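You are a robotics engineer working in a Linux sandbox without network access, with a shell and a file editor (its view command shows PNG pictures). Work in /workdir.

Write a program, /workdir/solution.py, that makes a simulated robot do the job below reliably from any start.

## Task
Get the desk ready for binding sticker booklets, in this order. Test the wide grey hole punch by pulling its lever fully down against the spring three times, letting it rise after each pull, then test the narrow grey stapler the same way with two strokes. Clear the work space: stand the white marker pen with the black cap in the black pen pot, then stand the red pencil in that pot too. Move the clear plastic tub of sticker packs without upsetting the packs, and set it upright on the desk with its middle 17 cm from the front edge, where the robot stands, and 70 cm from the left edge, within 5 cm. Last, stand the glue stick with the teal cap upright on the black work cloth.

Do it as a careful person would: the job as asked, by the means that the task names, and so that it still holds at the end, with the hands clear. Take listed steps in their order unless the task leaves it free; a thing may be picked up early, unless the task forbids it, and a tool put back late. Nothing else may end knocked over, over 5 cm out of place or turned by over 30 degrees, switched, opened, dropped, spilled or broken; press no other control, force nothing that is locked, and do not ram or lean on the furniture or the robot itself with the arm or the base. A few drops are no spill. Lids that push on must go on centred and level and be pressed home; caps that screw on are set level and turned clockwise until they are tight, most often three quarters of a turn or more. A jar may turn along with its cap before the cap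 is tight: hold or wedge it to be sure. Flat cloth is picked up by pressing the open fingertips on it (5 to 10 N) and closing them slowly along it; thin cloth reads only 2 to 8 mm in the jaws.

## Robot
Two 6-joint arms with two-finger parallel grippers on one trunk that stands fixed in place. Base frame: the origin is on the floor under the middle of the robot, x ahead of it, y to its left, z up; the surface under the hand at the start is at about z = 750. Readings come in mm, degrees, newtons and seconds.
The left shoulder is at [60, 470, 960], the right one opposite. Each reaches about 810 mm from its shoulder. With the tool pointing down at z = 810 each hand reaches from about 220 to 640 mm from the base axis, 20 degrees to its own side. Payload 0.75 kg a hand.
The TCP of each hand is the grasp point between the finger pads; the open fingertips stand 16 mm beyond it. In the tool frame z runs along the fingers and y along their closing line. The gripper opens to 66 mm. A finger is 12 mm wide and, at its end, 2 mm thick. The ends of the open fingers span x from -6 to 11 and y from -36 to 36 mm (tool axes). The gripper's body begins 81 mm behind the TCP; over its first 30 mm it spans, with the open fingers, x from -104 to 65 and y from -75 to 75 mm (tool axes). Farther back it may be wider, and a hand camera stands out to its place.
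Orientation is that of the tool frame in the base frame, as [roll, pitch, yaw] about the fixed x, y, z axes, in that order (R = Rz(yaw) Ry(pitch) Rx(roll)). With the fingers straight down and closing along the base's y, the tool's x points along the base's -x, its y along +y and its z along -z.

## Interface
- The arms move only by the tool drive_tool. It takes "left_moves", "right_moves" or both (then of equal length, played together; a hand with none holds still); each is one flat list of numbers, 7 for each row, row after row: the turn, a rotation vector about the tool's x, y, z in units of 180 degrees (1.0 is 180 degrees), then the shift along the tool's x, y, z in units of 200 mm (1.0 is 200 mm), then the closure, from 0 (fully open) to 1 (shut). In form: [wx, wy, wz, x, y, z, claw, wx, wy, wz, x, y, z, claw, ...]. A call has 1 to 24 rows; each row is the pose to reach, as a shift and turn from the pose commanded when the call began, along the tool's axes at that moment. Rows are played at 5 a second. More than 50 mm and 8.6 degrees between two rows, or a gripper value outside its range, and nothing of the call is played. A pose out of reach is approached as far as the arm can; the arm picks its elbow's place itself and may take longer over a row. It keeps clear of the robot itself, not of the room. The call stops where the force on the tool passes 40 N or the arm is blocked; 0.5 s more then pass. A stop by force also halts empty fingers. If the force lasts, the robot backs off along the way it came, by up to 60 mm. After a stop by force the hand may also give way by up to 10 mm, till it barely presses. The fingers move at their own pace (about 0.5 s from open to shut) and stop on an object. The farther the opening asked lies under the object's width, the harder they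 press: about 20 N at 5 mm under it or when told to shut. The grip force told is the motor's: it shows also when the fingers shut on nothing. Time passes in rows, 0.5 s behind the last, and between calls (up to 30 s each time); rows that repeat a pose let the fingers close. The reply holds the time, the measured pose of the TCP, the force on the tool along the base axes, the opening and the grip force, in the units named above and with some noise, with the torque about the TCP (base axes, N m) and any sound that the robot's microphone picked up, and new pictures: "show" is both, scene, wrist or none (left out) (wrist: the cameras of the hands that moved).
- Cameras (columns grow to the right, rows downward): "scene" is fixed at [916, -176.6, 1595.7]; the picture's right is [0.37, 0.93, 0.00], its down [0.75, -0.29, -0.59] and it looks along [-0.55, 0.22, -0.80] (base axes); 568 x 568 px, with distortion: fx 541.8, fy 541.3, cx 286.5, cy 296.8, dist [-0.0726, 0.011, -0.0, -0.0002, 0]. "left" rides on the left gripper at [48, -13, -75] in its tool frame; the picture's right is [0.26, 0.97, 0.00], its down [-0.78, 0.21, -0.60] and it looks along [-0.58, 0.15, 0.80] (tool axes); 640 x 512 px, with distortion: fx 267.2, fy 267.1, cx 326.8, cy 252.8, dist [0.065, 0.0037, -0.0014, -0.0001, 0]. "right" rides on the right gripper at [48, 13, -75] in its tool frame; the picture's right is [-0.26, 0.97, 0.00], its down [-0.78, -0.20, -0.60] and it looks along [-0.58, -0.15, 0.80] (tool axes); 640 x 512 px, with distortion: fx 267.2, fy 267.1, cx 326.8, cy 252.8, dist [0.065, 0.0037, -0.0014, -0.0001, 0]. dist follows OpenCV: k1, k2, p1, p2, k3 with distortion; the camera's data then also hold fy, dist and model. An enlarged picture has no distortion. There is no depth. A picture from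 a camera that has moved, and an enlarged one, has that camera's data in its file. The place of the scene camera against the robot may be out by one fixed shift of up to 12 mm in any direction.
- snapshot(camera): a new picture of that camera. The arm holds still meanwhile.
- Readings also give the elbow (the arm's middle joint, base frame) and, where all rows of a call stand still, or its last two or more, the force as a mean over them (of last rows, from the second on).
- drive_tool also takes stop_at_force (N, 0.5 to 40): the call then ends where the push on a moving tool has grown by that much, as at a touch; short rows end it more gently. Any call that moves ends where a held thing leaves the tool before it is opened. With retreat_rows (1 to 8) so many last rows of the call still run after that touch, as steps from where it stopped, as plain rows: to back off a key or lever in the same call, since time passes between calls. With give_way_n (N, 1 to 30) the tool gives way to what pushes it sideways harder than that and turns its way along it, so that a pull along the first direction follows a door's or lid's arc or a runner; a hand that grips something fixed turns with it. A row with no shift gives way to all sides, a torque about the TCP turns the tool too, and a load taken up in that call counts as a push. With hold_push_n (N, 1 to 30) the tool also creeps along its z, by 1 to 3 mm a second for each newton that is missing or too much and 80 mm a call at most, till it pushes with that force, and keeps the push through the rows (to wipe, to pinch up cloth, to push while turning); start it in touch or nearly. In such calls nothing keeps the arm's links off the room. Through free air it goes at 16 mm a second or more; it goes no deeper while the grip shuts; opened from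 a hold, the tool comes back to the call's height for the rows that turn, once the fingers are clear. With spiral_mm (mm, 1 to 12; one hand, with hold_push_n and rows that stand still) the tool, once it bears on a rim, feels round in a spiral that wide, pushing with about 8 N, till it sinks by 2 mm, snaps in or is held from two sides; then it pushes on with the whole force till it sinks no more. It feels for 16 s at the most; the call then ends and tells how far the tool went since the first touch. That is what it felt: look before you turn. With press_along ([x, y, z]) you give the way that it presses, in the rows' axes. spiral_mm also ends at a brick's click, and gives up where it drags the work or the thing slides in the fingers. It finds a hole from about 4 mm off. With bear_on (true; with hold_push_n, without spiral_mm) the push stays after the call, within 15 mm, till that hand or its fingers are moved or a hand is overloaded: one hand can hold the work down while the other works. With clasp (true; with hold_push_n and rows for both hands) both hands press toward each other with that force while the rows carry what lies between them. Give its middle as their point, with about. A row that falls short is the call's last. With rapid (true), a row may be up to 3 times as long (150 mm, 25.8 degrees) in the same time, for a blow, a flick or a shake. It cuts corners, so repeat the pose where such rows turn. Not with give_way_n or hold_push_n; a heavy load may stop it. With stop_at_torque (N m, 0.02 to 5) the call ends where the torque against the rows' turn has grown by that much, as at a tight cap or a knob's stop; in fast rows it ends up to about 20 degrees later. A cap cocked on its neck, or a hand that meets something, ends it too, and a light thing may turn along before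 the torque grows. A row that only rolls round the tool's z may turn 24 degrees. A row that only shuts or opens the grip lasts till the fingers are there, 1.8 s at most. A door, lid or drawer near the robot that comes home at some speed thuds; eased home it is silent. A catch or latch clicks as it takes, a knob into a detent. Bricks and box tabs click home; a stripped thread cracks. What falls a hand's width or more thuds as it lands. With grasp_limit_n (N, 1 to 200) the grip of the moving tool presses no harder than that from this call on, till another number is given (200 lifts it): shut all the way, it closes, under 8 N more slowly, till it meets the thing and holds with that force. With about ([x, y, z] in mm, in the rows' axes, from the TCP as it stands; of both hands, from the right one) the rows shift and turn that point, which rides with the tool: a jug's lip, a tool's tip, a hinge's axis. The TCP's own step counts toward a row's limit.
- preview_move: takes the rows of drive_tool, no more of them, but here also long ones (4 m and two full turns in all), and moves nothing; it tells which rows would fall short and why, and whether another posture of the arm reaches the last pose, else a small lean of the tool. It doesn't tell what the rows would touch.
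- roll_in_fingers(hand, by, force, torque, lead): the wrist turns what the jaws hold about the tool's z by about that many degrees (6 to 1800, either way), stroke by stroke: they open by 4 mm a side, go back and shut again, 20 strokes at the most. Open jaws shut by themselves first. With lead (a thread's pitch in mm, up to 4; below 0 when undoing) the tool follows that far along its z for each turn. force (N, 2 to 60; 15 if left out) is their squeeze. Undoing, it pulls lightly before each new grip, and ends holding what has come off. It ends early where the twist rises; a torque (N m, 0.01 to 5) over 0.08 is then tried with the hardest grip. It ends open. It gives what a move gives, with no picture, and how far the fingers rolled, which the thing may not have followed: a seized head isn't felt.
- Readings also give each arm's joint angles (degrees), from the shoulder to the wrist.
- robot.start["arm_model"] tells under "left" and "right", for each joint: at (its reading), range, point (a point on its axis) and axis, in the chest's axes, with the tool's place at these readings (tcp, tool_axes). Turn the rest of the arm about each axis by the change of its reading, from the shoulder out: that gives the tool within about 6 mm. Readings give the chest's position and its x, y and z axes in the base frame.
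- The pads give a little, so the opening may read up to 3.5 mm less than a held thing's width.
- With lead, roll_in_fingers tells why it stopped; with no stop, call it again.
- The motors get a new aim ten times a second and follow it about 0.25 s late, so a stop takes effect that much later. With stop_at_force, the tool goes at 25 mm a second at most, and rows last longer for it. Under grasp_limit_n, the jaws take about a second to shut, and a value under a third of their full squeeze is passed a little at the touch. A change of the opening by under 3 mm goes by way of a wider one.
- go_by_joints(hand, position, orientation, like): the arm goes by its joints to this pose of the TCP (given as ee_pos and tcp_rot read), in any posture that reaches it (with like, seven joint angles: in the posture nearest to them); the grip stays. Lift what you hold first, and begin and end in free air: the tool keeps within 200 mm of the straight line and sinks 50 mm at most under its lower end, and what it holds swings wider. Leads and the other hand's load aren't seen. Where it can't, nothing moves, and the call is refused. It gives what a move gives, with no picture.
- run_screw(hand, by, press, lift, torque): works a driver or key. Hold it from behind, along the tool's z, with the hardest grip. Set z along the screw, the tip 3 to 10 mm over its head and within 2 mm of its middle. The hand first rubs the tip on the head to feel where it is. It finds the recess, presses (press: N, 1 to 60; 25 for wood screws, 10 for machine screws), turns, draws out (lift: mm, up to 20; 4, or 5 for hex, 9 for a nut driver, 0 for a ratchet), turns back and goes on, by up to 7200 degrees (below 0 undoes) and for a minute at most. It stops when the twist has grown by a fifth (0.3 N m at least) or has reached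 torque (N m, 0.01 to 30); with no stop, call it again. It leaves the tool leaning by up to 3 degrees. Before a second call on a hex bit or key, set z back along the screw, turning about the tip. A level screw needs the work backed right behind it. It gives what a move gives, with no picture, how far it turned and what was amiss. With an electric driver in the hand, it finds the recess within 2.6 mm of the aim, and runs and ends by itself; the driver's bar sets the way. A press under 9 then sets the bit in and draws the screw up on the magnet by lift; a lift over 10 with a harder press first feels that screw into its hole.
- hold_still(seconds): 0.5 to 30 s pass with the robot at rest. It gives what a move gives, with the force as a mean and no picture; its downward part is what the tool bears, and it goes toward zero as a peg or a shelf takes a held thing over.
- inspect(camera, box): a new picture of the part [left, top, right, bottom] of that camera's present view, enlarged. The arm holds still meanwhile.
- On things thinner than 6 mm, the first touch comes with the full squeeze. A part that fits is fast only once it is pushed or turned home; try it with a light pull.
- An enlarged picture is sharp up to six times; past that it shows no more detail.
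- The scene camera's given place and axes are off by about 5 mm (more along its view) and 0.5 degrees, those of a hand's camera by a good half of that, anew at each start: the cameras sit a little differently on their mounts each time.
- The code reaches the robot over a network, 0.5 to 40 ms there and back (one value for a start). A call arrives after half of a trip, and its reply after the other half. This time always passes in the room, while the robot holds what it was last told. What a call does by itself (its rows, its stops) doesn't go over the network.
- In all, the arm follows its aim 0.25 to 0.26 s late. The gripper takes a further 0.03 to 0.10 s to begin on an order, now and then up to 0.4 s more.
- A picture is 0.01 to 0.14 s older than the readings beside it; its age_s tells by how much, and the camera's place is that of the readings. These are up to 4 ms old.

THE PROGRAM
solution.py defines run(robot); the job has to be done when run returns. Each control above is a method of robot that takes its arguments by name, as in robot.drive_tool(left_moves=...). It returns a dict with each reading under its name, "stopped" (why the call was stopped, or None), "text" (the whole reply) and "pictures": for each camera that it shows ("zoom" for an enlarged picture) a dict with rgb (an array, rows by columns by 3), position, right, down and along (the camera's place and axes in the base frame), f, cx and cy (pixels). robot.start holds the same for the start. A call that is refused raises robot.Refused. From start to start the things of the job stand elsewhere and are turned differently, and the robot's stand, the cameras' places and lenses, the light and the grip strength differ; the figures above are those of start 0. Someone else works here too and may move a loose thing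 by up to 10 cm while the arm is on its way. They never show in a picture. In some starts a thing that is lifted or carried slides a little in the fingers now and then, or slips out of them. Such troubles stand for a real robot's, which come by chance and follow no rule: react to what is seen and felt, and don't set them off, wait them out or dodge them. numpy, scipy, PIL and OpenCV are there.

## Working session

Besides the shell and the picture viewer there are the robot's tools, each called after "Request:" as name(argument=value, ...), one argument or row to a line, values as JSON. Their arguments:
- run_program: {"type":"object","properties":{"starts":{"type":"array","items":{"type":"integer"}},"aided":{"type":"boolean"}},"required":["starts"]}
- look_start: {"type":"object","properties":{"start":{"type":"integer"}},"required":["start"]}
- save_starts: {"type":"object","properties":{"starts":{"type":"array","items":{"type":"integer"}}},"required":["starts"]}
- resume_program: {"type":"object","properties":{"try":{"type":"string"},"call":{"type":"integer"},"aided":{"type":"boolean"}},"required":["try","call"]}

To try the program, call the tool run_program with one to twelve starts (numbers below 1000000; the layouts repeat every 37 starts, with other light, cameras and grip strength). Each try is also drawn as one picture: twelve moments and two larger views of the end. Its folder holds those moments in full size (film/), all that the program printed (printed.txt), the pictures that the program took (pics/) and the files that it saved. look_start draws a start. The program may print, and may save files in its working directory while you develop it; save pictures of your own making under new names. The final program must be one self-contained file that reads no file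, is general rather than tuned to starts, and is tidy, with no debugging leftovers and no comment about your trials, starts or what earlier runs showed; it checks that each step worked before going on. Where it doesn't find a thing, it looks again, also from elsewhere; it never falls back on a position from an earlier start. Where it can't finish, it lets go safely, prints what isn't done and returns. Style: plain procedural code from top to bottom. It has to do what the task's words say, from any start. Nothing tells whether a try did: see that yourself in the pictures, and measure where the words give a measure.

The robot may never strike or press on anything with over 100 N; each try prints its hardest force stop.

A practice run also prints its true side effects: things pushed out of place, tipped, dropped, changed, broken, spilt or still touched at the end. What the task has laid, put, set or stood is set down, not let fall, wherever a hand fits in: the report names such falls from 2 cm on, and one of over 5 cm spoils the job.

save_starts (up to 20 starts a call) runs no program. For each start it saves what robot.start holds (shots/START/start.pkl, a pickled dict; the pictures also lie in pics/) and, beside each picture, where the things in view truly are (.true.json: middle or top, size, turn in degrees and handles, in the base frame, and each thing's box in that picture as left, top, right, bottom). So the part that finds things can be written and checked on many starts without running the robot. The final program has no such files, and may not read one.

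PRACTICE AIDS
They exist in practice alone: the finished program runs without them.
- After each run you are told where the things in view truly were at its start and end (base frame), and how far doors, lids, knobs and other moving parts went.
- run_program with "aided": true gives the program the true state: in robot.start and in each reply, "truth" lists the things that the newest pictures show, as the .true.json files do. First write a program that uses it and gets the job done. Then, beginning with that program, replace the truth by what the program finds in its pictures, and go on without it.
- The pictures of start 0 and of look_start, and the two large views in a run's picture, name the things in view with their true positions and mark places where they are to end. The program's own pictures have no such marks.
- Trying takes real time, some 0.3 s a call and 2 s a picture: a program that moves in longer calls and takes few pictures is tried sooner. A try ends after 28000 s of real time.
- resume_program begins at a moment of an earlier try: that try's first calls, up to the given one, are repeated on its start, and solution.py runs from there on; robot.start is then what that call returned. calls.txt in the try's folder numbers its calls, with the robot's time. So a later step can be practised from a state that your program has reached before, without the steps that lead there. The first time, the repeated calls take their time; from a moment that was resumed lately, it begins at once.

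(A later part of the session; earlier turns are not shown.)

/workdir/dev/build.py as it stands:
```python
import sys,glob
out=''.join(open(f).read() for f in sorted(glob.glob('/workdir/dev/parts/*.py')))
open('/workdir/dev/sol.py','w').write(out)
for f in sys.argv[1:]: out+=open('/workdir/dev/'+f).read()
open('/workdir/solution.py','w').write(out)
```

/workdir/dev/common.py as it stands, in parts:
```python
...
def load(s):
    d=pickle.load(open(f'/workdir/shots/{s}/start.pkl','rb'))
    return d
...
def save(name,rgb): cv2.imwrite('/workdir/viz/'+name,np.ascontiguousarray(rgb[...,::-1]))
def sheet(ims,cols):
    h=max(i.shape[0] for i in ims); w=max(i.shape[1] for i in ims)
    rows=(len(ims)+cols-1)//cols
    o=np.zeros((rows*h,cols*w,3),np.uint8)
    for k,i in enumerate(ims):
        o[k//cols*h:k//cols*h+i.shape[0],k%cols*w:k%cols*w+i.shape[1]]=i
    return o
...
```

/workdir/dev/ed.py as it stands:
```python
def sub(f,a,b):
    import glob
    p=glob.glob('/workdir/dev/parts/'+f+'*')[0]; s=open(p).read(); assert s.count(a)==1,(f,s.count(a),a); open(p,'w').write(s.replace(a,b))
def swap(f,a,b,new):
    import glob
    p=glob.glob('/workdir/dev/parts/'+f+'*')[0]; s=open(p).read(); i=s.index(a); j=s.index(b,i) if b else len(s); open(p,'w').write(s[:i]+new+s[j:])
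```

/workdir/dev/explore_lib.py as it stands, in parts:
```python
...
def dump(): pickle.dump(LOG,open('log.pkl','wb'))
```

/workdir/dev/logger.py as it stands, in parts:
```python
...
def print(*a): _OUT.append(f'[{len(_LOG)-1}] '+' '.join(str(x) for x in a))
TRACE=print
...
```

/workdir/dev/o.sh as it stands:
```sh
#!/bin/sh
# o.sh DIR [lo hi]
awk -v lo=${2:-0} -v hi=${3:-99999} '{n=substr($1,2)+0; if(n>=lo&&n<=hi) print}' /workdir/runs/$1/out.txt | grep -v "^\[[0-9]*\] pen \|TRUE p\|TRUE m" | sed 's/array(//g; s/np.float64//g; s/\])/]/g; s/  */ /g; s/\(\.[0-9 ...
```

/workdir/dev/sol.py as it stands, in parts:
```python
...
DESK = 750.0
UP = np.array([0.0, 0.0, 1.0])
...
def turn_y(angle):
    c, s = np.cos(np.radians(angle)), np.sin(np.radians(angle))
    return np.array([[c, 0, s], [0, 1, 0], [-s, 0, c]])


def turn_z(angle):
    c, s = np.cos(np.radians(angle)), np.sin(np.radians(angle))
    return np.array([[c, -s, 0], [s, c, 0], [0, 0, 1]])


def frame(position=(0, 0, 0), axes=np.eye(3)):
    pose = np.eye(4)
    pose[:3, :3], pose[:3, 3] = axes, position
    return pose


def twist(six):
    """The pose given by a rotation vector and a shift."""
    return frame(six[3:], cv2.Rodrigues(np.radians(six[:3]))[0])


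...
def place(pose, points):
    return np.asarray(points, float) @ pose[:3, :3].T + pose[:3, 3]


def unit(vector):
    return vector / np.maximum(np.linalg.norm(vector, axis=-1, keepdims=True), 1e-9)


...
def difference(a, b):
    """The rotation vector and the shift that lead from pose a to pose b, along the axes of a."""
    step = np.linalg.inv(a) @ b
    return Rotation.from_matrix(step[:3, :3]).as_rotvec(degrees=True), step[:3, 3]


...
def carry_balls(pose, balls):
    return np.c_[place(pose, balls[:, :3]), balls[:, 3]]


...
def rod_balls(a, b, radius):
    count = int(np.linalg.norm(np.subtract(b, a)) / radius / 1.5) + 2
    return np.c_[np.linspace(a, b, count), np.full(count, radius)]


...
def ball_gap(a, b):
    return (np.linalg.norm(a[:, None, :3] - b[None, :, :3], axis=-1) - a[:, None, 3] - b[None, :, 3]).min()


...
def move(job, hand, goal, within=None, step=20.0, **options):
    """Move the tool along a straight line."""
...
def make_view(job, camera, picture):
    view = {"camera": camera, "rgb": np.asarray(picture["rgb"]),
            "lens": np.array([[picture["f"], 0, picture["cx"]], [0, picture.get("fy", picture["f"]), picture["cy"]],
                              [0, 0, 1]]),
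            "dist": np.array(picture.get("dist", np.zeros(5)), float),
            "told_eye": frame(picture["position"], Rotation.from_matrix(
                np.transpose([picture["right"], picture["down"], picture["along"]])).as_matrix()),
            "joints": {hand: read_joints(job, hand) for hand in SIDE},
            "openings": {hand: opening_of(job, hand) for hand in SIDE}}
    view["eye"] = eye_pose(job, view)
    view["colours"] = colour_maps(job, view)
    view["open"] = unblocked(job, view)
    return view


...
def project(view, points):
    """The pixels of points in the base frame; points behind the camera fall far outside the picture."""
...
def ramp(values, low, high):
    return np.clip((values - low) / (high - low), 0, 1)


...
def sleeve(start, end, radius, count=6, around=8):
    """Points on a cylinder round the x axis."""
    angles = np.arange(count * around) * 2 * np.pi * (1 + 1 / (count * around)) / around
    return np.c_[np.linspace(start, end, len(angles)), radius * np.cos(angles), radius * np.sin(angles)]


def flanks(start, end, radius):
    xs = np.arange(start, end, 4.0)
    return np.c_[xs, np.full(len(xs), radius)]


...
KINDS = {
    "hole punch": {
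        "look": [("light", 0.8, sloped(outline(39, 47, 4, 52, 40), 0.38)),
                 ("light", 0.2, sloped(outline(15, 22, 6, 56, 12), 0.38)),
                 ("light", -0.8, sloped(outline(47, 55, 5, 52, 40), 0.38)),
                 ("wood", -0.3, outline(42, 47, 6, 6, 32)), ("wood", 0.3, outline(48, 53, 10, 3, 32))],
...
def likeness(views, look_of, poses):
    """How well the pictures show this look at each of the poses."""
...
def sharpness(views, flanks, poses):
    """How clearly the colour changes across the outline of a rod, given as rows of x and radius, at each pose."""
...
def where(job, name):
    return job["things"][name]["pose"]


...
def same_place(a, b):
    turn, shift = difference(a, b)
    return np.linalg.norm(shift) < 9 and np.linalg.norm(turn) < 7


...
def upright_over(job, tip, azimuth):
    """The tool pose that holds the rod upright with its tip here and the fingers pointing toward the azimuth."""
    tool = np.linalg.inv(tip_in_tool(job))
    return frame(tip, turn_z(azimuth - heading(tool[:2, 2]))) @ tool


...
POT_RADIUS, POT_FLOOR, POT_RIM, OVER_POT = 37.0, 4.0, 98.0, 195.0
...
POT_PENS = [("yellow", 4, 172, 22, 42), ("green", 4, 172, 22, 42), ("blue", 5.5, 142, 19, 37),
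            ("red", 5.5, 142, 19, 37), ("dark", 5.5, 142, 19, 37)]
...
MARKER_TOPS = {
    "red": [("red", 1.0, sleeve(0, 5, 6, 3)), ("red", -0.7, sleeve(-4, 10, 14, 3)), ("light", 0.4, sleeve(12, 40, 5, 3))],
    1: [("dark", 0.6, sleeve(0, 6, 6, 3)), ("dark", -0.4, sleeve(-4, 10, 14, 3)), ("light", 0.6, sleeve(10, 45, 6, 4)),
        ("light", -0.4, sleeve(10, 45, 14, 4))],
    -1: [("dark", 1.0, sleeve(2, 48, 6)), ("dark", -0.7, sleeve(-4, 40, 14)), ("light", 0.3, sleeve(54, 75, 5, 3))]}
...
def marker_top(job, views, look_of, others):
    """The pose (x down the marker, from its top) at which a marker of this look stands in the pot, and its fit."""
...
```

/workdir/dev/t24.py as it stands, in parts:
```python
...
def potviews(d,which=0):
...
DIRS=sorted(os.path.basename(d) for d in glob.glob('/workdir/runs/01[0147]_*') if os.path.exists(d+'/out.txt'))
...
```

View /workdir/viz/a.png

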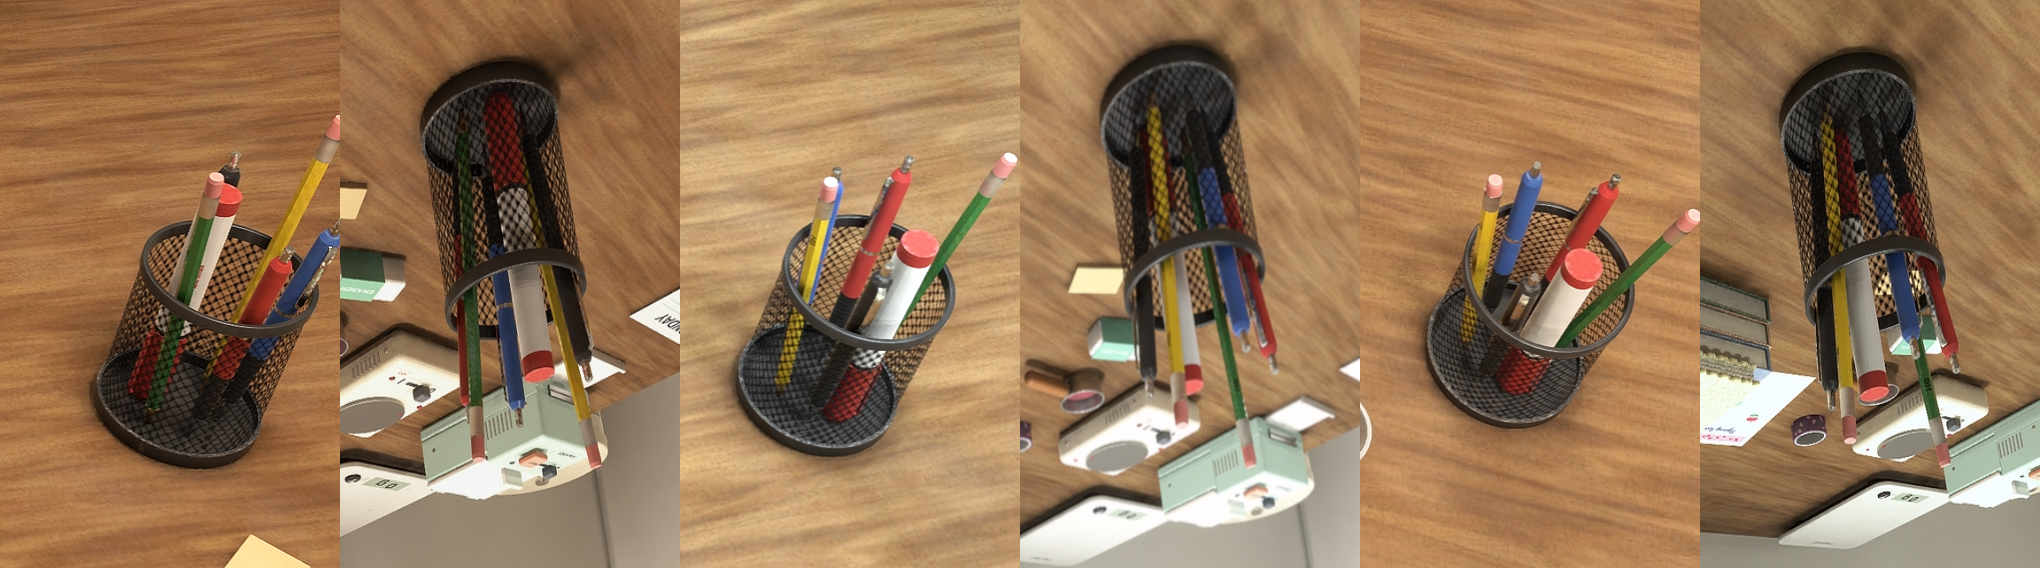

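```bash
cd /workdir/dev; cat > t25.py <<'E'
from t24 import *
D={}
for d in DIRS:
    try: r=potviews(d)
    except Exception as e: print(d,'x',repr(e)[:60]); continue
    if r is None or len(r[1])<2: continue
    job,views,T=r
    for v in views: v['colours']={k:np.float16(x) for k,x in v['colours'].items()}; v['open']=np.float16(v['open'])
    print(d,len(views),T); D[d]=(where(job,'pen pot'),views,T,{h:v['openings'] for h in ['o']})
pickle.dump(D,open('pots.pkl','wb'))
E
python3 t25.py; ls -la pots.pkl
```

```text
010_start1 2 [(35, 'pen'), (90, 'marker'), (158, 'pencil'), (219, 'pen'), (276, 'pen'), (338, 'pencil')]
010_start2 2 [(2, 'pen'), (57, 'marker'), (124, 'pencil'), (186, 'pen'), (241, 'pen'), (304, 'pencil')]
010_start31 2 [(99, 'pencil'), (157, 'pen'), (210, 'marker'), (279, 'pencil')]
010_start6 2 [(83, 'marker'), (153, 'pencil'), (214, 'pen'), (270, 'pen'), (332, 'pencil')]
011_start0 2 [(40, 'marker'), (110, 'pencil'), (172, 'pen'), (226, 'pen'), (288, 'pencil'), (347, 'pen')]
011_start14 2 [(15, 'pen'), (68, 'marker'), (136, 'pencil'), (198, 'pen'), (253, 'pen'), (316, 'pencil')]
011_start22 2 [(30, 'pencil'), (88, 'pen'), (142, 'marker'), (211, 'pencil'), (272, 'pen'), (328, 'pen')]
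011_start26 2 [(20, 'pencil'), (82, 'pen'), (139, 'pen'), (202, 'pencil'), (260, 'pen'), (313, 'marker')]
011_start31 2 [(35, 'pen'), (99, 'pencil'), (157, 'pen'), (210, 'marker'), (279, 'pencil'), (340, 'pen')]
011_start5 2 [(25, 'pen'), (80, 'pen'), (141, 'pencil'), (201, 'pen'), (256, 'marker'), (323, 'pencil')]
011_start6 2 [(30, 'pen'), (83, 'marker'), (153, 'pencil'), (214, 'pen'), (270, 'pen'), (332, 'pencil')]
011_start9 2 [(44, 'pen'), (98, 'pen'), (162, 'pencil'), (219, 'pen'), (273, 'marker'), (342, 'pencil')]
014_start0 2 [(40, 'marker'), (110, 'pencil'), (172, 'pen'), (226, 'pen'), (288, 'pencil'), (347, 'pen')]
014_start25 2 [(11, 'marker'), (79, 'pencil'), (141, 'pen'), (198, 'pen'), (259, 'pencil'), (318, 'pen')]
014_start26 2 [(20, 'pencil'), (82, 'pen'), (139, 'pen'), (202, 'pencil'), (260, 'pen'), (313, 'marker')]
014_start32 2 [(41, 'pen'), (103, 'pencil'), (162, 'pen'), (218, 'marker'), (284, 'pencil'), (346, 'pen')]
014_start34 2 [(21, 'marker'), (88, 'pencil'), (151, 'pen'), (207, 'pen'), (268, 'pencil'), (326, 'pen')]
014_start4 2 [(21, 'pen'), (73, 'marker'), (143, 'pencil'), (205, 'pen'), (260, 'pen'), (321, 'pencil')]
017_start10 2 [(3, 'marker'), (72, 'pencil'), (134, 'pen'), (190, 'pen'), (252, 'pencil'), (309, 'pen')]
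017_start12 2 [(17, 'marker'), (86, 'pencil'), (148, 'pen'), (203, 'pen'), (266, 'pencil'), (324, 'pen')]
017_start13 2 [(34, 'pencil'), (92, 'pen'), (147, 'marker'), (215, 'pencil'), (276, 'pen'), (333, 'pen')]
017_start25 2 [(11, 'marker'), (79, 'pencil'), (141, 'pen'), (198, 'pen'), (259, 'pencil'), (318, 'pen')]
017_start26 2 [(20, 'pencil'), (82, 'pen'), (139, 'pen'), (202, 'pencil'), (260, 'pen'), (313, 'marker')]
017_start3 2 [(17, 'marker'), (86, 'pencil'), (148, 'pen'), (203, 'pen'), (266, 'pencil'), (325, 'pen')]
017_start7 2 [(42, 'pen'), (104, 'pencil'), (162, 'pen'), (218, 'marker'), (284, 'pencil'), (346, 'pen')]
017_start8 2 [(46, 'pen'), (103, 'pen'), (166, 'pencil'), (222, 'pen'), (277, 'marker'), (346, 'pencil')]
-rw-r--r-- 1 agent agent 558040493 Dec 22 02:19 pots.pkl
```

```bash
cd /workdir/dev; cat > t26.py <<'E'
from t24 import *
D=pickle.load(open('pots.pkl','rb'))
OFF={'green':68,'red':130,'blue':186,'yellow':248,'dark':306}
AZ=np.arange(0,360,3)
def old(c,r,L): return [(c, 1.0, sleeve(80, L - 22, r / 2)), (c, -0.7, sleeve(80, L - 22, 2 * r))]
def mk(lo,hi,wend,wwood,wside=0.7):
    def f(c,r,L):
        e=L-(14 if L<150 else 24)
        return [(c,1.0,sleeve(lo,e-hi,r/2)),(c,-wside,sleeve(lo,e-hi,2*r)),(c,-wend,sleeve(e+4,e+14,r/2,2)),(c,wend,sleeve(e-10,e-2,r/2,2)),('wood',-wwood,sleeve(lo,e-hi,r/2))]
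    return f
MODELS={'old':old,'a':mk(80,2,.3,0),'b':mk(100,2,.3,0),'c':mk(100,2,.3,.5),'d':mk(80,2,.3,.5),'e':mk(100,2,.5,1.),'f':mk(100,2,.3,.5,.3),'g':mk(40,2,.3,.5,.5)}
R={m:[] for m in MODELS}
for d,(pot,views,T,_) in D.items():
    vs=[dict(v,colours={k:np.float32(x) for k,x in v['colours'].items()},open=np.float32(v['open'])) for v in views]
    m0=[a for a,n in T if n=='marker'][0]
    for m,f in MODELS.items():
        row=[]
        for c,r,L,foot,top in POT_PENS:
            lean=frame((foot,0,4),turn_y(np.degrees(np.arcsin((top-foot)/L))-90)); poses=np.array([pot@frame(axes=turn_z(a))@lean for a in AZ])
            fits=likeness(vs,f(c,r,L),poses); e=np.abs((AZ-m0-OFF[c]+180)%360-180)
            row.append((e[fits.argmax()],fits[e<8].max(),fits[e>16].max()))
        R[m].append(row)
for m,r in R.items():
    r=np.array(r); print(m,'wrong',(r[...,0]>12).sum(0),'min true',r[...,1].min(0).round(2).tolist(),'min margin',(r[...,1]-r[...,2]).min(0).round(2).tolist(),'p15',np.percentile(r[...,1]-r[...,2],15,axis=0).round(2).tolist())
    print('    ',[(list(D)[i],POT_PENS[k][0],int(r[i,k,0])) for i,k in np.argwhere(r[...,0]>12)])
E
python3 t26.py
```

```text
old wrong [ 1  0  1  1 10] min true [0.47, 0.15, 0.21, 0.36, 0.07] min margin [-0.04, 0.08, 0.05, -0.09, -0.32] p15 [0.24, 0.16, 0.16, 0.16, -0.13]
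     [('011_start22', 'dark', 136), ('011_start31', 'dark', 138), ('011_start5', 'blue', 16), ('011_start5', 'dark', 151), ('011_start6', 'dark', 14), ('014_start25', 'dark', 17), ('014_start32', 'yellow', 167), ('014_start32', 'red', 33), ('017_start13', 'dark', 75), ('017_start25', 'dark', 14), ('017_start3', 'dark', 20), ('017_start7', 'dark', 32), ('017_start8', 'dark', 146)]
a wrong [0 0 0 1 6] min true [0.67, 0.17, 0.3, 0.5, 0.11] min margin [0.17, 0.15, 0.11, 0.0, -0.3] p15 [0.43, 0.28, 0.31, 0.2, -0.09]
     [('011_start31', 'dark', 138), ('011_start6', 'dark', 14), ('014_start32', 'red', 15), ('017_start13', 'dark', 75), ('017_start3', 'dark', 20), ('017_start7', 'dark', 38), ('017_start8', 'dark', 143)]
b wrong [0 0 0 1 6] min true [0.71, 0.16, 0.29, 0.58, 0.18] min margin [0.1, 0.05, 0.04, -0.12, -0.3] p15 [0.44, 0.3, 0.3, 0.23, -0.07]
     [('011_start14', 'red', 114), ('011_start31', 'dark', 138), ('011_start6', 'dark', 14), ('017_start13', 'dark', 75), ('017_start3', 'dark', 14), ('017_start7', 'dark', 32), ('017_start8', 'dark', 83)]
c wrong [0 0 0 1 8] min true [0.65, 0.04, 0.18, 0.5, -0.04] min margin [0.1, 0.04, 0.09, -0.15, -0.43] p15 [0.56, 0.29, 0.31, 0.3, -0.16]
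     [('011_start14', 'red', 114), ('011_start31', 'dark', 138), ('011_start5', 'dark', 145), ('011_start6', 'dark', 14), ('014_start25', 'dark', 17), ('017_start13', 'dark', 99), ('017_start25', 'dark', 22), ('017_start3', 'dark', 14), ('017_start8', 'dark', 83)]
d wrong [0 0 1 1 9] min true [0.61, 0.02, 0.19, 0.48, -0.03] min margin [0.17, 0.02, 0.19, 0.01, -0.42] p15 [0.48, 0.28, 0.34, 0.25, -0.16]
     [('011_start31', 'dark', 138), ('011_start5', 'blue', 16), ('011_start5', 'dark', 145), ('011_start6', 'dark', 14), ('014_start25', 'dark', 17), ('014_start32', 'red', 15), ('017_start13', 'dark', 75), ('017_start25', 'dark', 14), ('017_start3', 'dark', 20), ('017_start7', 'dark', 38), ('017_start8', 'dark', 83)]
e wrong [ 0  2  0  2 15] min true [0.68, -0.07, 0.11, 0.53, -0.39] min margin [0.17, -0.07, 0.05, -0.26, -0.58] p15 [0.67, 0.37, 0.41, 0.35, -0.28]
     [('010_start6', 'dark', 104), ('011_start14', 'red', 114), ('011_start26', 'green', 30), ('011_start31', 'dark', 138), ('011_start5', 'dark', 145), ('011_start6', 'dark', 14), ('011_start9', 'dark', 15), ('014_start0', 'dark', 19), ('014_start25', 'dark', 17), ('014_start26', 'green', 21), ('014_start34', 'dark', 33), ('014_start4', 'red', 113), ('017_start10', 'dark', 99), ('017_start12', 'dark', 22), ('017_start13', 'dark', 99), ('017_start25', 'dark', 22), ('017_start3', 'dark', 14), ('017_start7', 'dark', 116), ('017_start8', 'dark', 83)]
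f wrong [0 0 0 1 8] min true [0.7, 0.06, 0.2, 0.56, 0.05] min margin [0.09, 0.05, 0.1, -0.15, -0.38] p15 [0.57, 0.31, 0.34, 0.28, -0.21]
     [('011_start14', 'red', 114), ('011_start31', 'dark', 138), ('011_start5', 'dark', 145), ('011_start6', 'dark', 14), ('014_start25', 'dark', 17), ('017_start13', 'dark', 99), ('017_start25', 'dark', 14), ('017_start3', 'dark', 14), ('017_start8', 'dark', 83)]
g wrong [0 0 0 0 6] min true [0.58, -0.01, 0.19, 0.42, -0.02] min margin [0.17, 0.01, 0.21, 0.13, -0.29] p15 [0.49, 0.27, 0.32, 0.26, -0.06]
     [('011_start6', 'dark', 14), ('014_start25', 'dark', 17), ('017_start13', 'dark', 99), ('017_start25', 'dark', 13), ('017_start3', 'dark', 20), ('017_start7', 'dark', 19)]
```

```bash
cd /workdir/dev; cat > t27.py <<'E'
from t24 import *
D=pickle.load(open('pots.pkl','rb'))
ims=[]
for d in ('011_start31','017_start13','017_start8','017_start3','011_start6'):
    pot,views,T,_=D[d]; m0=[a for a,n in T if n=='marker'][0]
    c,r,L,foot,top=POT_PENS[4]; lean=frame((foot,0,4),turn_y(np.degrees(np.arcsin((top-foot)/L))-90)); P=pot@frame(axes=turn_z(m0+306))@lean
    row=[]
    for v in views:
        im=v['rgb'].copy(); px=project(v,place(P,[[x,0,0] for x in(0,40,80,100,128,142)]))
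        dk=np.uint8(np.float32(v['colours']['dark'])*255)[...,None].repeat(3,2)
        for p in px: cv2.circle(im,np.int32(p),2,(0,255,255),-1); cv2.circle(dk,np.int32(p),2,(255,0,0),-1)
        u,w=np.int32(project(v,pot[:3,3]+[0,0,95])); f=lambda a:np.pad(a,((200,200),(200,200),(0,0)))[w+30:w+370,u+100:u+300]
        row.append(np.vstack([f(im),f(dk)]))
    ims.append(np.hstack(row))
save('a.png',sheet(ims,5))
E
python3 t27.py
```

```text
(no output)
```

View /workdir/viz/a.png

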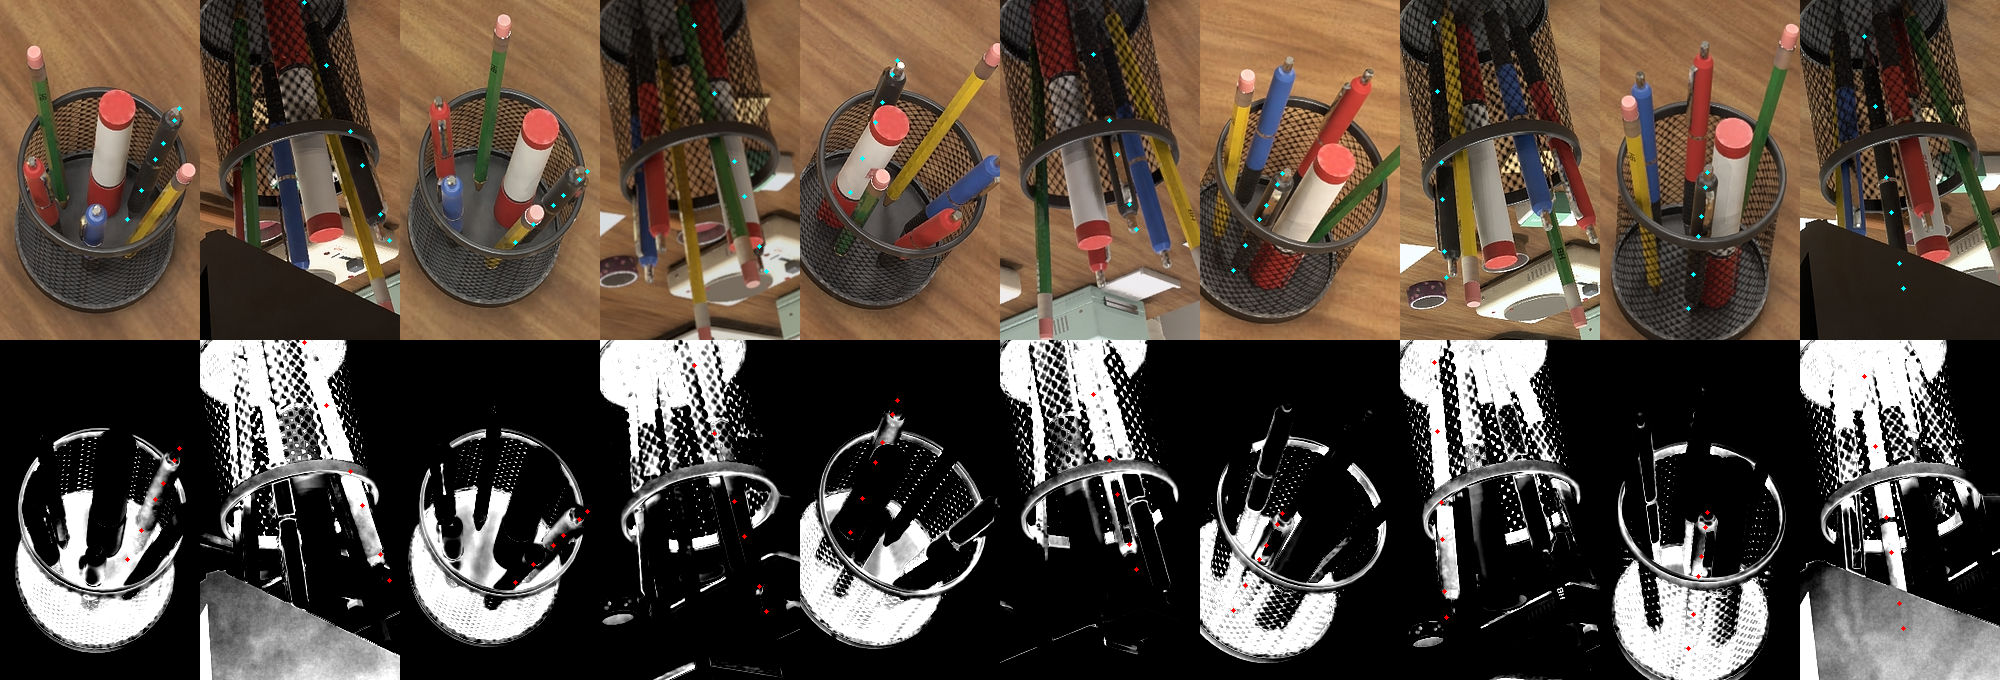

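```bash
cd /workdir/dev; cat > t26.py <<'E'
from t24 import *
D=pickle.load(open('pots.pkl','rb'))
OFF={'green':68,'red':130,'blue':186,'yellow':248,'dark':306}
AZ=np.arange(0,360,3)
def mk(lo,hi,wend,wwood,wside=0.7):
    def f(c,r,L):
        e=L-(14 if L<150 else 24)
        return [(c,1.0,sleeve(lo,e-hi,r/2)),(c,-wside,sleeve(lo,e-hi,2*r)),(c,-wend,sleeve(e+4,e+14,r/2,2)),(c,wend,sleeve(e-10,e-2,r/2,2))]+([('wood',-wwood,sleeve(lo,e-hi,r/2))] if wwood else [])
    return f
MODELS={'a':(mk(80,2,.3,0),.4),'a2':(mk(80,2,.3,0),.8),'g':(mk(40,2,.3,0,.5),.4),'g2':(mk(40,2,.3,0,.5),.8),'h':(mk(40,2,.3,.2,.5),.6),'i':(mk(55,2,.3,0,.5),.6)}
R={m:[] for m in MODELS}
for d,(pot,views,T,_) in D.items():
    vs=[dict(v,colours={k:np.float32(x) for k,x in v['colours'].items()},open=np.float32(v['open'])) for v in views]
    m0=[a for a,n in T if n=='marker'][0]
    for m,(f,w) in MODELS.items():
        row=[]; others=[rod_balls(place(pot,turn_z(m0)@[17,0,10]),place(pot,turn_z(m0)@[17,0,130]),9)]
        for c,r,L,foot,top in POT_PENS:
            lean=frame((foot,0,4),turn_y(np.degrees(np.arcsin((top-foot)/L))-90)); poses=np.array([pot@frame(axes=turn_z(a))@lean for a in AZ])
            fits=likeness(vs,f(c,r,L),poses); e=np.abs((AZ-m0-OFF[c]+180)%360-180)
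            gaps=np.array([ball_gap(carry_balls(p,np.array([[100,0,0,r]])),np.concatenate(others)) for p in poses])
            raw=fits; fits=fits+w*ramp(gaps,0,12)
            others.append(carry_balls(poses[fits.argmax()],rod_balls([0,0,0],[L-r,0,0],r)))
            row.append((e[fits.argmax()],raw[e<8].max(),fits[e<8].max()-fits[e>16].max()))
        R[m].append(row)
for m,r in R.items():
    r=np.array(r); print(m,'wrong',(r[...,0]>9).sum(0),'min true',r[...,1].min(0).round(2).tolist(),'min margin',r[...,2].min(0).round(2).tolist(),'p15',np.percentile(r[...,2],15,axis=0).round(2).tolist())
    print('    ',[(list(D)[i],POT_PENS[k][0],int(r[i,k,0])) for i,k in np.argwhere(r[...,0]>9)])
E
python3 t26.py
```

```text
a wrong [0 0 0 5 4] min true [0.67, 0.17, 0.3, 0.5, 0.11] min margin [0.17, 0.15, 0.25, 0.08, -0.24] p15 [0.43, 0.32, 0.36, 0.21, 0.01]
     [('010_start31', 'red', 10), ('011_start14', 'red', 12), ('011_start31', 'red', 10), ('011_start5', 'red', 11), ('011_start6', 'dark', 14), ('014_start4', 'red', 11), ('017_start13', 'dark', 12), ('017_start3', 'dark', 14), ('017_start7', 'dark', 26)]
a2 wrong [0 0 0 5 4] min true [0.67, 0.17, 0.3, 0.5, 0.11] min margin [0.17, 0.15, 0.25, 0.09, -0.24] p15 [0.43, 0.32, 0.41, 0.21, 0.03]
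     [('010_start31', 'red', 10), ('011_start14', 'red', 12), ('011_start31', 'red', 10), ('011_start5', 'red', 11), ('011_start6', 'dark', 14), ('014_start4', 'red', 11), ('014_start4', 'dark', 19), ('017_start3', 'dark', 14), ('017_start7', 'dark', 23)]
g wrong [0 0 0 2 4] min true [0.63, 0.16, 0.27, 0.48, 0.12] min margin [0.17, 0.16, 0.22, 0.07, -0.14] p15 [0.41, 0.29, 0.27, 0.24, 0.06]
     [('010_start31', 'red', 10), ('011_start6', 'dark', 14), ('014_start4', 'red', 11), ('017_start13', 'dark', 21), ('017_start3', 'dark', 14), ('017_start7', 'dark', 26)]
g2 wrong [0 0 0 2 4] min true [0.63, 0.16, 0.27, 0.48, 0.12] min margin [0.17, 0.16, 0.22, 0.07, -0.14] p15 [0.41, 0.29, 0.27, 0.28, 0.04]
     [('010_start31', 'red', 10), ('011_start6', 'dark', 14), ('014_start4', 'red', 11), ('017_start13', 'dark', 21), ('017_start3', 'dark', 14), ('017_start7', 'dark', 23)]
h wrong [0 0 0 2 5] min true [0.61, 0.1, 0.24, 0.45, 0.06] min margin [0.17, 0.11, 0.24, 0.1, -0.19] p15 [0.46, 0.28, 0.33, 0.29, 0.03]
     [('010_start31', 'red', 10), ('011_start6', 'dark', 14), ('014_start25', 'dark', 17), ('014_start32', 'dark', 11), ('014_start4', 'red', 11), ('017_start13', 'dark', 21), ('017_start3', 'dark', 17)]
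i wrong [0 0 0 5 4] min true [0.66, 0.13, 0.31, 0.51, 0.1] min margin [0.2, 0.13, 0.23, 0.09, -0.17] p15 [0.43, 0.28, 0.29, 0.25, 0.02]
     [('010_start31', 'red', 10), ('011_start14', 'red', 12), ('011_start31', 'red', 10), ('011_start5', 'red', 11), ('011_start6', 'dark', 14), ('014_start4', 'red', 11), ('017_start13', 'dark', 21), ('017_start3', 'dark', 14), ('017_start7', 'dark', 14)]
```

```bash
cd /workdir/dev; python3 - <<'E'
s=open('t26.py').read()
s=s.replace(s[s.index('MODELS='):s.index('R={m')],"MODELS={'g':(mk(40,2,.3,0,.5),.8,0),'g1':(mk(40,2,.3,0,.5),.8,1),'g2':(mk(40,2,.3,0,.5),.8,2),'k':(mk(40,2,.3,0,.5),.5,1),'l':(mk(40,2,.3,0,.5),1.2,1),'m':(mk(55,2,.3,0,.5),.8,1)}\n")
s=s.replace('for m,(f,w) in','for m,(f,w,ws) in').replace('fits+w*ramp(gaps,0,12)','fits+w*ramp(gaps,0,22)+ws*sharpness(vs,flanks(70,L-16,r-.3),poses)')
s=s.replace("    print('    ',","    print('  mean err',r[...,0].mean(0).round(1).tolist()); print('    ',")
open('t26.py','w').write(s)
E
python3 t26.py
```

```text
g wrong [0 0 0 0 7] min true [0.63, 0.16, 0.27, 0.48, 0.12] min margin [0.17, 0.04, 0.22, 0.3, -0.13] p15 [0.41, 0.3, 0.31, 0.5, 0.02]
  mean err [1.7, 1.4, 1.9, 4.1, 5.9]
     [('011_start6', 'dark', 14), ('014_start32', 'dark', 11), ('014_start4', 'dark', 13), ('017_start10', 'dark', 12), ('017_start13', 'dark', 15), ('017_start3', 'dark', 14), ('017_start7', 'dark', 14)]
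g1 wrong [0 0 0 0 7] min true [0.63, 0.16, 0.27, 0.48, 0.12] min margin [0.21, 0.03, 0.15, 0.48, -0.21] p15 [0.52, 0.32, 0.36, 0.54, -0.04]
  mean err [1.7, 1.4, 1.4, 3.3, 6.2]
     [('011_start9', 'dark', 12), ('014_start25', 'dark', 17), ('014_start32', 'dark', 11), ('017_start13', 'dark', 18), ('017_start25', 'dark', 14), ('017_start3', 'dark', 20), ('017_start7', 'dark', 11)]
g2 wrong [0 0 0 0 7] min true [0.63, 0.16, 0.27, 0.48, 0.12] min margin [0.24, 0.02, 0.05, 0.46, -0.3] p15 [0.59, 0.3, 0.3, 0.62, -0.04]
  mean err [1.6, 1.5, 1.8, 3.2, 6.4]
     [('011_start9', 'dark', 18), ('014_start25', 'dark', 17), ('014_start32', 'dark', 11), ('017_start13', 'dark', 18), ('017_start25', 'dark', 14), ('017_start3', 'dark', 20), ('017_start7', 'dark', 10)]
k wrong [0 0 0 0 7] min true [0.63, 0.16, 0.27, 0.48, 0.12] min margin [0.21, 0.08, 0.15, 0.33, -0.24] p15 [0.52, 0.35, 0.35, 0.45, -0.01]
  mean err [1.7, 1.3, 1.4, 3.4, 11.3]
     [('011_start9', 'dark', 12), ('014_start25', 'dark', 17), ('014_start32', 'dark', 11), ('017_start13', 'dark', 150), ('017_start25', 'dark', 14), ('017_start3', 'dark', 20), ('017_start7', 'dark', 10)]
l wrong [0 1 0 0 8] min true [0.63, 0.16, 0.27, 0.48, 0.12] min margin [0.21, -0.04, 0.15, 0.11, -0.2] p15 [0.52, 0.27, 0.36, 0.67, -0.02]
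  mean err [1.7, 3.2, 1.4, 3.5, 6.6]
     [('011_start9', 'dark', 12), ('014_start25', 'dark', 17), ('014_start26', 'green', 45), ('014_start32', 'dark', 11), ('014_start4', 'dark', 10), ('017_start13', 'dark', 18), ('017_start25', 'dark', 14), ('017_start3', 'dark', 14), ('017_start7', 'dark', 11)]
m wrong [0 1 0 0 7] min true [0.66, 0.13, 0.31, 0.51, 0.1] min margin [0.24, -0.01, 0.19, 0.32, -0.24] p15 [0.53, 0.31, 0.37, 0.54, -0.02]
  mean err [1.7, 3.2, 1.5, 3.3, 6.2]
     [('011_start9', 'dark', 12), ('014_start25', 'dark', 17), ('014_start26', 'green', 45), ('014_start32', 'dark', 11), ('017_start13', 'dark', 18), ('017_start25', 'dark', 14), ('017_start3', 'dark', 17), ('017_start7', 'dark', 11)]
```

```bash
cd /workdir/dev; python3 - <<'E'
from ed import sub,swap
swap('70','# The thin pens lean','# The upper part','''# The thin pens lean on the rim: colour, radius, length, end of the colour, distance of foot and top from the middle.
POT_PENS = [("yellow", 4, 172, 148, 22, 42), ("blue", 5.5, 142, 128, 19, 37), ("red", 5.5, 142, 128, 19, 37),
            ("green", 4, 172, 148, 22, 42), ("dark", 5.5, 142, 128, 19, 37)]
''')
swap('70','def pot_contents','def study_pot','''def pen_in_pot(job, views, pen, others):
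    """Spheres along a pen that leans in the pot, and its fit. A place that the other things leave free is preferred."""
    colour, radius, length, end, foot, top = pen
    leaning = frame((foot, 0, POT_FLOOR), turn_y(np.degrees(np.arcsin((top - foot) / length)) - 90))
    poses = np.array([where(job, "pen pot") @ frame(axes=turn_z(azimuth)) @ leaning for azimuth in range(0, 360, 3)])
    fits = likeness(views, [(colour, 1.0, sleeve(40, end - 2, radius / 2)), (colour, -0.5, sleeve(40, end - 2, 2 * radius)),
                            (colour, 0.3, sleeve(end - 10, end - 2, radius / 2, 2)),
                            (colour, -0.3, sleeve(end + 4, end + 14, radius / 2, 2))], poses)
    gaps = [min([ball_gap(carry_balls(pose, np.array([[100, 0, 0, radius]])), other) for other in others], default=0)
            for pose in poses]
    best = np.argmax(fits + 0.8 * ramp(np.array(gaps), 0, 22))
    TRACE("pen", colour, best * 3, round(float(fits[best]), 2))
    return carry_balls(poses[best], rod_balls([0, 0, 0], [length - radius, 0, 0], radius)), fits[best]


def pot_contents(job, views):
    """Spheres along each thing that stands in the pot, measured from the middle of the pot.

    A pen that does not show clearly is given more room, and the place at which it was last seen is kept as well.
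    """
    pot, contents, kept, tops = np.r_[where(job, "pen pot")[:3, 3], 0], {}, {}, []
    for name, key in (("red marker", "red"), ("marker", job["potted"].get("marker"))):
        if key is not None:
            top, fit = marker_top(job, views, MARKER_TOPS[key], tops)
            TRACE("top", key, top[:3, 3] - pot[:3], top[:3, 0] * 57.3, round(float(fit), 2))
            if fit > 0.25:
                tops.append(top)
                contents[name] = carry_balls(top, rod_balls([7, 0, 0], [126, 0, 0], 9.0))
    for pen in POT_PENS:
        name, (balls, fit) = pen[0] + " pen", pen_in_pot(job, views, pen, contents.values())
        if fit < 0.5 and name in job["contents"]:
            kept[name + " before"] = job["contents"][name]
        contents[name] = balls + [0, 0, 0, 2.0] * (balls[:, 2:3] > DESK + 50) * (fit < 0.5)
    return {**kept, **{name: balls - pot for name, balls in contents.items()}}


''')
sub('70','''                worth = 2 * min(gap, 4) + min(gap, 9) / 2 + min(finger_gap, 7) + comfort - drop / 4
''','''                by_wall = np.linalg.norm(spot) / 8 * (grip["name"] == "pencil")
                worth = 2 * min(gap, 4) + min(gap, 9) / 2 + min(finger_gap, 7) + comfort - drop / 4 + by_wall
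''')
sub('70','''    move(job, hand, upright_over(job, pot + entry + floor * UP, azimuth), step=5.0, learn=False)
''','''    foot = pot + entry + floor * UP
    outward = frame(foot) @ twist(np.r_[np.cross(UP, unit(entry)) * KINDS[name]["pot_lean"], 0, 0, 0]) @ frame(-foot)
    move(job, hand, outward @ upright_over(job, foot, azimuth), step=5.0, learn=False)
''')
sub('70','''    hand, length = job["grip"]["hand"], KINDS[job["grip"]["name"]]["length"]
    pot = where(job, "pen pot")[:3, 3]
    for height in (153''','''    name, hand, pot = job["grip"]["name"], job["grip"]["hand"], where(job, "pen pot")[:3, 3]
    for height in (153''')
sub('70','goal[2] + length)','goal[2] + KINDS[name]["length"])')
sub('70','''    """Lower the rod in stages, looking at it and the pot after each. True if its tip has got down into the pot."""''','''    """Lower the rod in stages, looking at it and the pot after each. True if its tip has got down into the pot.

    A rod that cannot stand by itself ends up leaning outward, so that it will rest on the near side of the rim.
    """''')
sub('50','"best_lean": 55, "good_grip": 60,','"best_lean": 55, "good_grip": 60, "pot_lean": 0.0,')
sub('50','"best_lean": 42, "good_grip": 33,','"best_lean": 42, "good_grip": 33, "pot_lean": 3.5,')
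sub('55','''def same_place(a, b):
    turn, shift = difference(a, b)
    return np.linalg.norm(shift) < 9 and np.linalg.norm(turn) < 7
''','''def same_place(a, b, lengthwise=9.0):
    turn, shift = difference(a, b)
    return np.linalg.norm(shift / [lengthwise, 9, 9]) < 1 and np.linalg.norm(turn) < 7
''')
sub('55','''    """Make sure, just before a thing is touched, that it is not to be seen somewhere else."""''','''    """Make sure, just before a thing is touched, that it is not to be seen somewhere else.

    The hand now hides a part of it, which leaves its place along its length less sure.
    """''')
sub('55','''    if not same_place(before, where(job, name)):
        raise RuntimeError(f"the {name} has been moved")''','''    if not same_place(before, where(job, name), lengthwise=18.0):
        raise RuntimeError(f"the {name} has been moved")''')
E
python3 build.py logger.py; cat > t26.py <<'E'
from t24 import *
import re
D=pickle.load(open('pots.pkl','rb'))
OFF={'green':68,'red':130,'blue':186,'yellow':248,'dark':306}
LOG=[]; pot_contents.__globals__['TRACE']=lambda *a:LOG.append(a)
for d,(pot,views,T,_) in D.items():
    vs=[dict(v,colours={k:np.float32(x) for k,x in v['colours'].items()},open=np.float32(v['open'])) for v in views]
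    m0=[a for a,n in T if n=='marker'][0]; job={'things':{'pen pot':{'pose':pot}},'potted':{},'contents':{}}; LOG.clear(); t=time.time()
    pot_contents(job,vs); print(d,' '.join('%s %3d %.2f'%(a[1][0],(a[2]-m0-OFF[a[1]]+180)%360-180,a[3]) for a in LOG if a[0]=='pen'),'%.1f'%(time.time()-t))
E
python3 t26.py; for s in 26; do ./o.sh 017_start$s 100 262 | grep -v "held\|\] pot\|\] at\|stage"; done
```

```text
010_start1 y  -2 0.97 b   3 0.57 r  -7 0.84 g   1 0.83 d   3 0.89 0.6
010_start2 y  -2 0.91 b   0 0.75 r  -7 0.93 g   1 0.75 d   0 0.67 0.6
010_start31 y   1 0.86 b   3 0.49 r -10 0.63 g   1 0.86 d -15 0.54 0.6
010_start6 y  -1 0.66 b   1 0.52 r  -3 0.95 g   2 0.85 d   4 0.61 0.6
011_start0 y   0 0.80 b   2 0.72 r  -5 0.88 g   0 0.66 d  -1 0.57 0.6
011_start14 y  -1 0.90 b   4 0.64 r  -6 0.75 g   2 0.90 d  -2 0.77 0.7
011_start22 y  -3 0.93 b   5 0.49 r  -5 0.87 g   3 0.89 d   2 0.75 0.7
011_start26 y   0 1.07 b   2 0.80 r  -5 0.68 g   0 0.19 d  -4 0.74 0.6
011_start31 y  -5 0.77 b   3 0.36 r -10 0.73 g   1 0.74 d   3 0.72 0.5
011_start5 y  -6 0.85 b  -1 0.27 r -11 0.83 g   3 0.62 d  -1 0.86 0.6
011_start6 y   2 0.63 b   1 0.72 r  -3 0.92 g   2 0.80 d -14 0.53 0.6
011_start9 y  -2 0.67 b   0 0.87 r  -7 0.75 g   4 0.62 d  -9 0.77 0.5
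014_start0 y   0 0.81 b   2 0.74 r  -5 0.87 g   0 0.65 d  -1 0.55 0.4
014_start25 y  -1 0.83 b  -2 0.31 r  -3 0.97 g  -1 0.88 d -17 0.42 0.5
014_start26 y   0 1.08 b   2 0.79 r  -5 0.67 g   0 0.16 d  -4 0.70 0.5
014_start32 y  -4 0.81 b   1 0.83 r  -6 0.87 g  -1 0.93 d -11 0.98 0.6
014_start34 y   1 0.98 b   0 0.55 r  -4 0.87 g  -2 0.60 d  -3 0.72 0.6
014_start4 y   0 0.96 b   2 0.67 r -11 0.82 g   3 0.99 d -13 0.61 0.7
017_start10 y   1 0.91 b   0 0.68 r  -4 0.48 g   1 0.52 d  -3 0.76 0.6
017_start12 y   2 0.95 b   4 0.67 r  -3 0.86 g  -1 0.49 d  -2 0.77 0.5
017_start13 y  -2 0.64 b   0 0.41 r  -7 0.80 g   1 0.86 d -18 0.05 0.5
017_start25 y   2 0.92 b   4 0.38 r  -6 0.82 g  -1 0.77 d  -5 0.58 0.5
017_start26 y   0 1.05 b   2 0.84 r  -5 0.67 g   0 0.30 d  -4 0.73 0.5
017_start3 y   2 0.86 b   1 0.91 r  -3 0.72 g   2 0.70 d -14 0.71 0.5
017_start7 y  -4 0.87 b  -2 0.68 r  -6 0.54 g  -1 0.85 d -14 0.37 0.6
017_start8 y   0 1.08 b   2 0.81 r  -5 0.63 g   0 0.44 d  -4 0.34 0.7
[105] fit ['pen pot'] [550.9 153.5 750. ] 0 [0.95, 0.38, 0.23, 0.95]
[105] top red [ 11. -11.4 138.4] [ -0.3 -0. -57.3] 1.03
[108] fit ['marker'] [468.4 -42.7 759. ] -91 [0.66, 0.43, 0.51, 0.66]
[118] fit ['marker'] [469. -40.9 759. ] -91 [0.59, 0.54, 0.47, 0.59]
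[118] last look marker ([0. , 0. , 0.8], [-1.8, 0.6, 0. ])
[120] take marker ([-0.3, 0.4, 0.1], [ 1.8, 3.1, -3.1]) 15.9 [0.3, 0.5, 6.0]
[128] down ([-0.2, 0. , 0.2], [ 0.5, 1.7, -2.1]) [-10.4, -10.5, 5.0]
[128] TRUE sticker tub [639.0, -123.0, 783.0] yaw -135.0 tilt 0 [750.0, 816.0]
[128] TRUE glue stick [383.0, -419.0, 798.0] yaw -64.0 tilt 0 [750.0, 847.0]
[137] fit ['marker'] [459.2 0.9 759. ] -59 [0.68, 0.44, 0.38, 0.68]
[141] fit ['marker'] [457.2 1.7 759. ] -58 [0.57, 0.41, 0.45, 0.57]
[141] last look marker ([0., 0., 1.], [-1.7, -1.3, 0. ])
[143] take marker ([-0.3, -0.2, 0. ], [-1.9, 0.4, 1. ]) 19.0 [-5.4, 5.0, 7.4]
[144] Trouble: the marker is not in the fingers.
[154] fit ['marker'] [456.8 9. 759. ] -61 [0.68, 0.46, 0.41, 0.68]
[161] fit ['marker'] [454.5 9.2 759. ] -59 [0.57, 0.42, 0.35, 0.57]
[161] last look marker ([0. , 0. , 2.1], [-1.3, -1.9, 0. ])
[163] take marker ([-0.5, -0.3, 0.1], [-2.1, 0.3, -0. ]) 19.3 [-8.0, 8.5, 7.6]
[168] entry ((10.45), [-1.5, 6. , 0. ], 19.0, -48, (1.40), (3.54)) 648
[173] fit ['pen pot'] [551.1 153.7 750. ] 0 [0.91, 0.44, 0.65, 0.91]
[196] bottom [-0.8 -0.6 20.3] [5.1, -1.2, 5.0]
[204] fit ['pen pot'] [550.9 153.6 750. ] 0 [0.91, 0.34, 0.66, 0.91]
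[204] top red [ 10.7 -11.7 138.8] [ -0.1 0. -57.3] 1.01
[204] top -1.0 [ -4.7 3.4 138. ] [ 1.2 0.1 -57.3] 0.62
[212] fit ['pencil'] [340.7 6. 754. ] 167 [0.91, 0.7, 0.7, 0.91]
[217] fit ['pencil'] [340.6 5.7 754. ] 167 [0.92, 0.83, 0.72, 0.92]
[217] last look pencil ([ 0. , 0. , -0.2], [0.1, 0.3, 0. ])
[218] Trouble: the fingers did not get round the pencil.
[226] fit ['pencil'] [341.8 5.6 754. ] 167 [0.9, 0.7, 0.7, 0.9]
[233] fit ['pencil'] [341.5 5.4 754. ] 167 [0.93, 0.78, 0.71, 0.93]
[233] last look pencil ([ 0. , 0. , -0.1], [0.3, 0.3, 0. ])
[235] take pencil ([-0.1, 0.2, 0.2], [1.1, 0.1, 0.2]) 5.9 [0.7, -0.9, 6.1]
[242] down ([-0.2, 0.1, -0.1], [0.4, 1.2, 1.9]) [5.1, -9.5, 6.7]
[242] TRUE sticker tub [639.0, -123.0, 783.0] yaw -135.0 tilt 0 [750.0, 816.0]
[242] TRUE glue stick [383.0, -419.0, 798.0] yaw -64.0 tilt 0 [750.0, 847.0]
[249] fit ['pencil'] [370.2 4.2 754. ] -179 [0.92, 0.86, 0.71, 0.92]
[258] fit ['pencil'] [370.5 3.7 754. ] -179 [0.87, 0.73, 0.86, 0.87]
[258] last look pencil ([ 0. , 0. , -0.3], [-0.3, 0.6, 0. ])
[260] take pencil ([-0.2, 0.1, -0.2], [-1.4, 0.4, 0.3]) 6.3 [-3.7, 13.6, 5.4]
```

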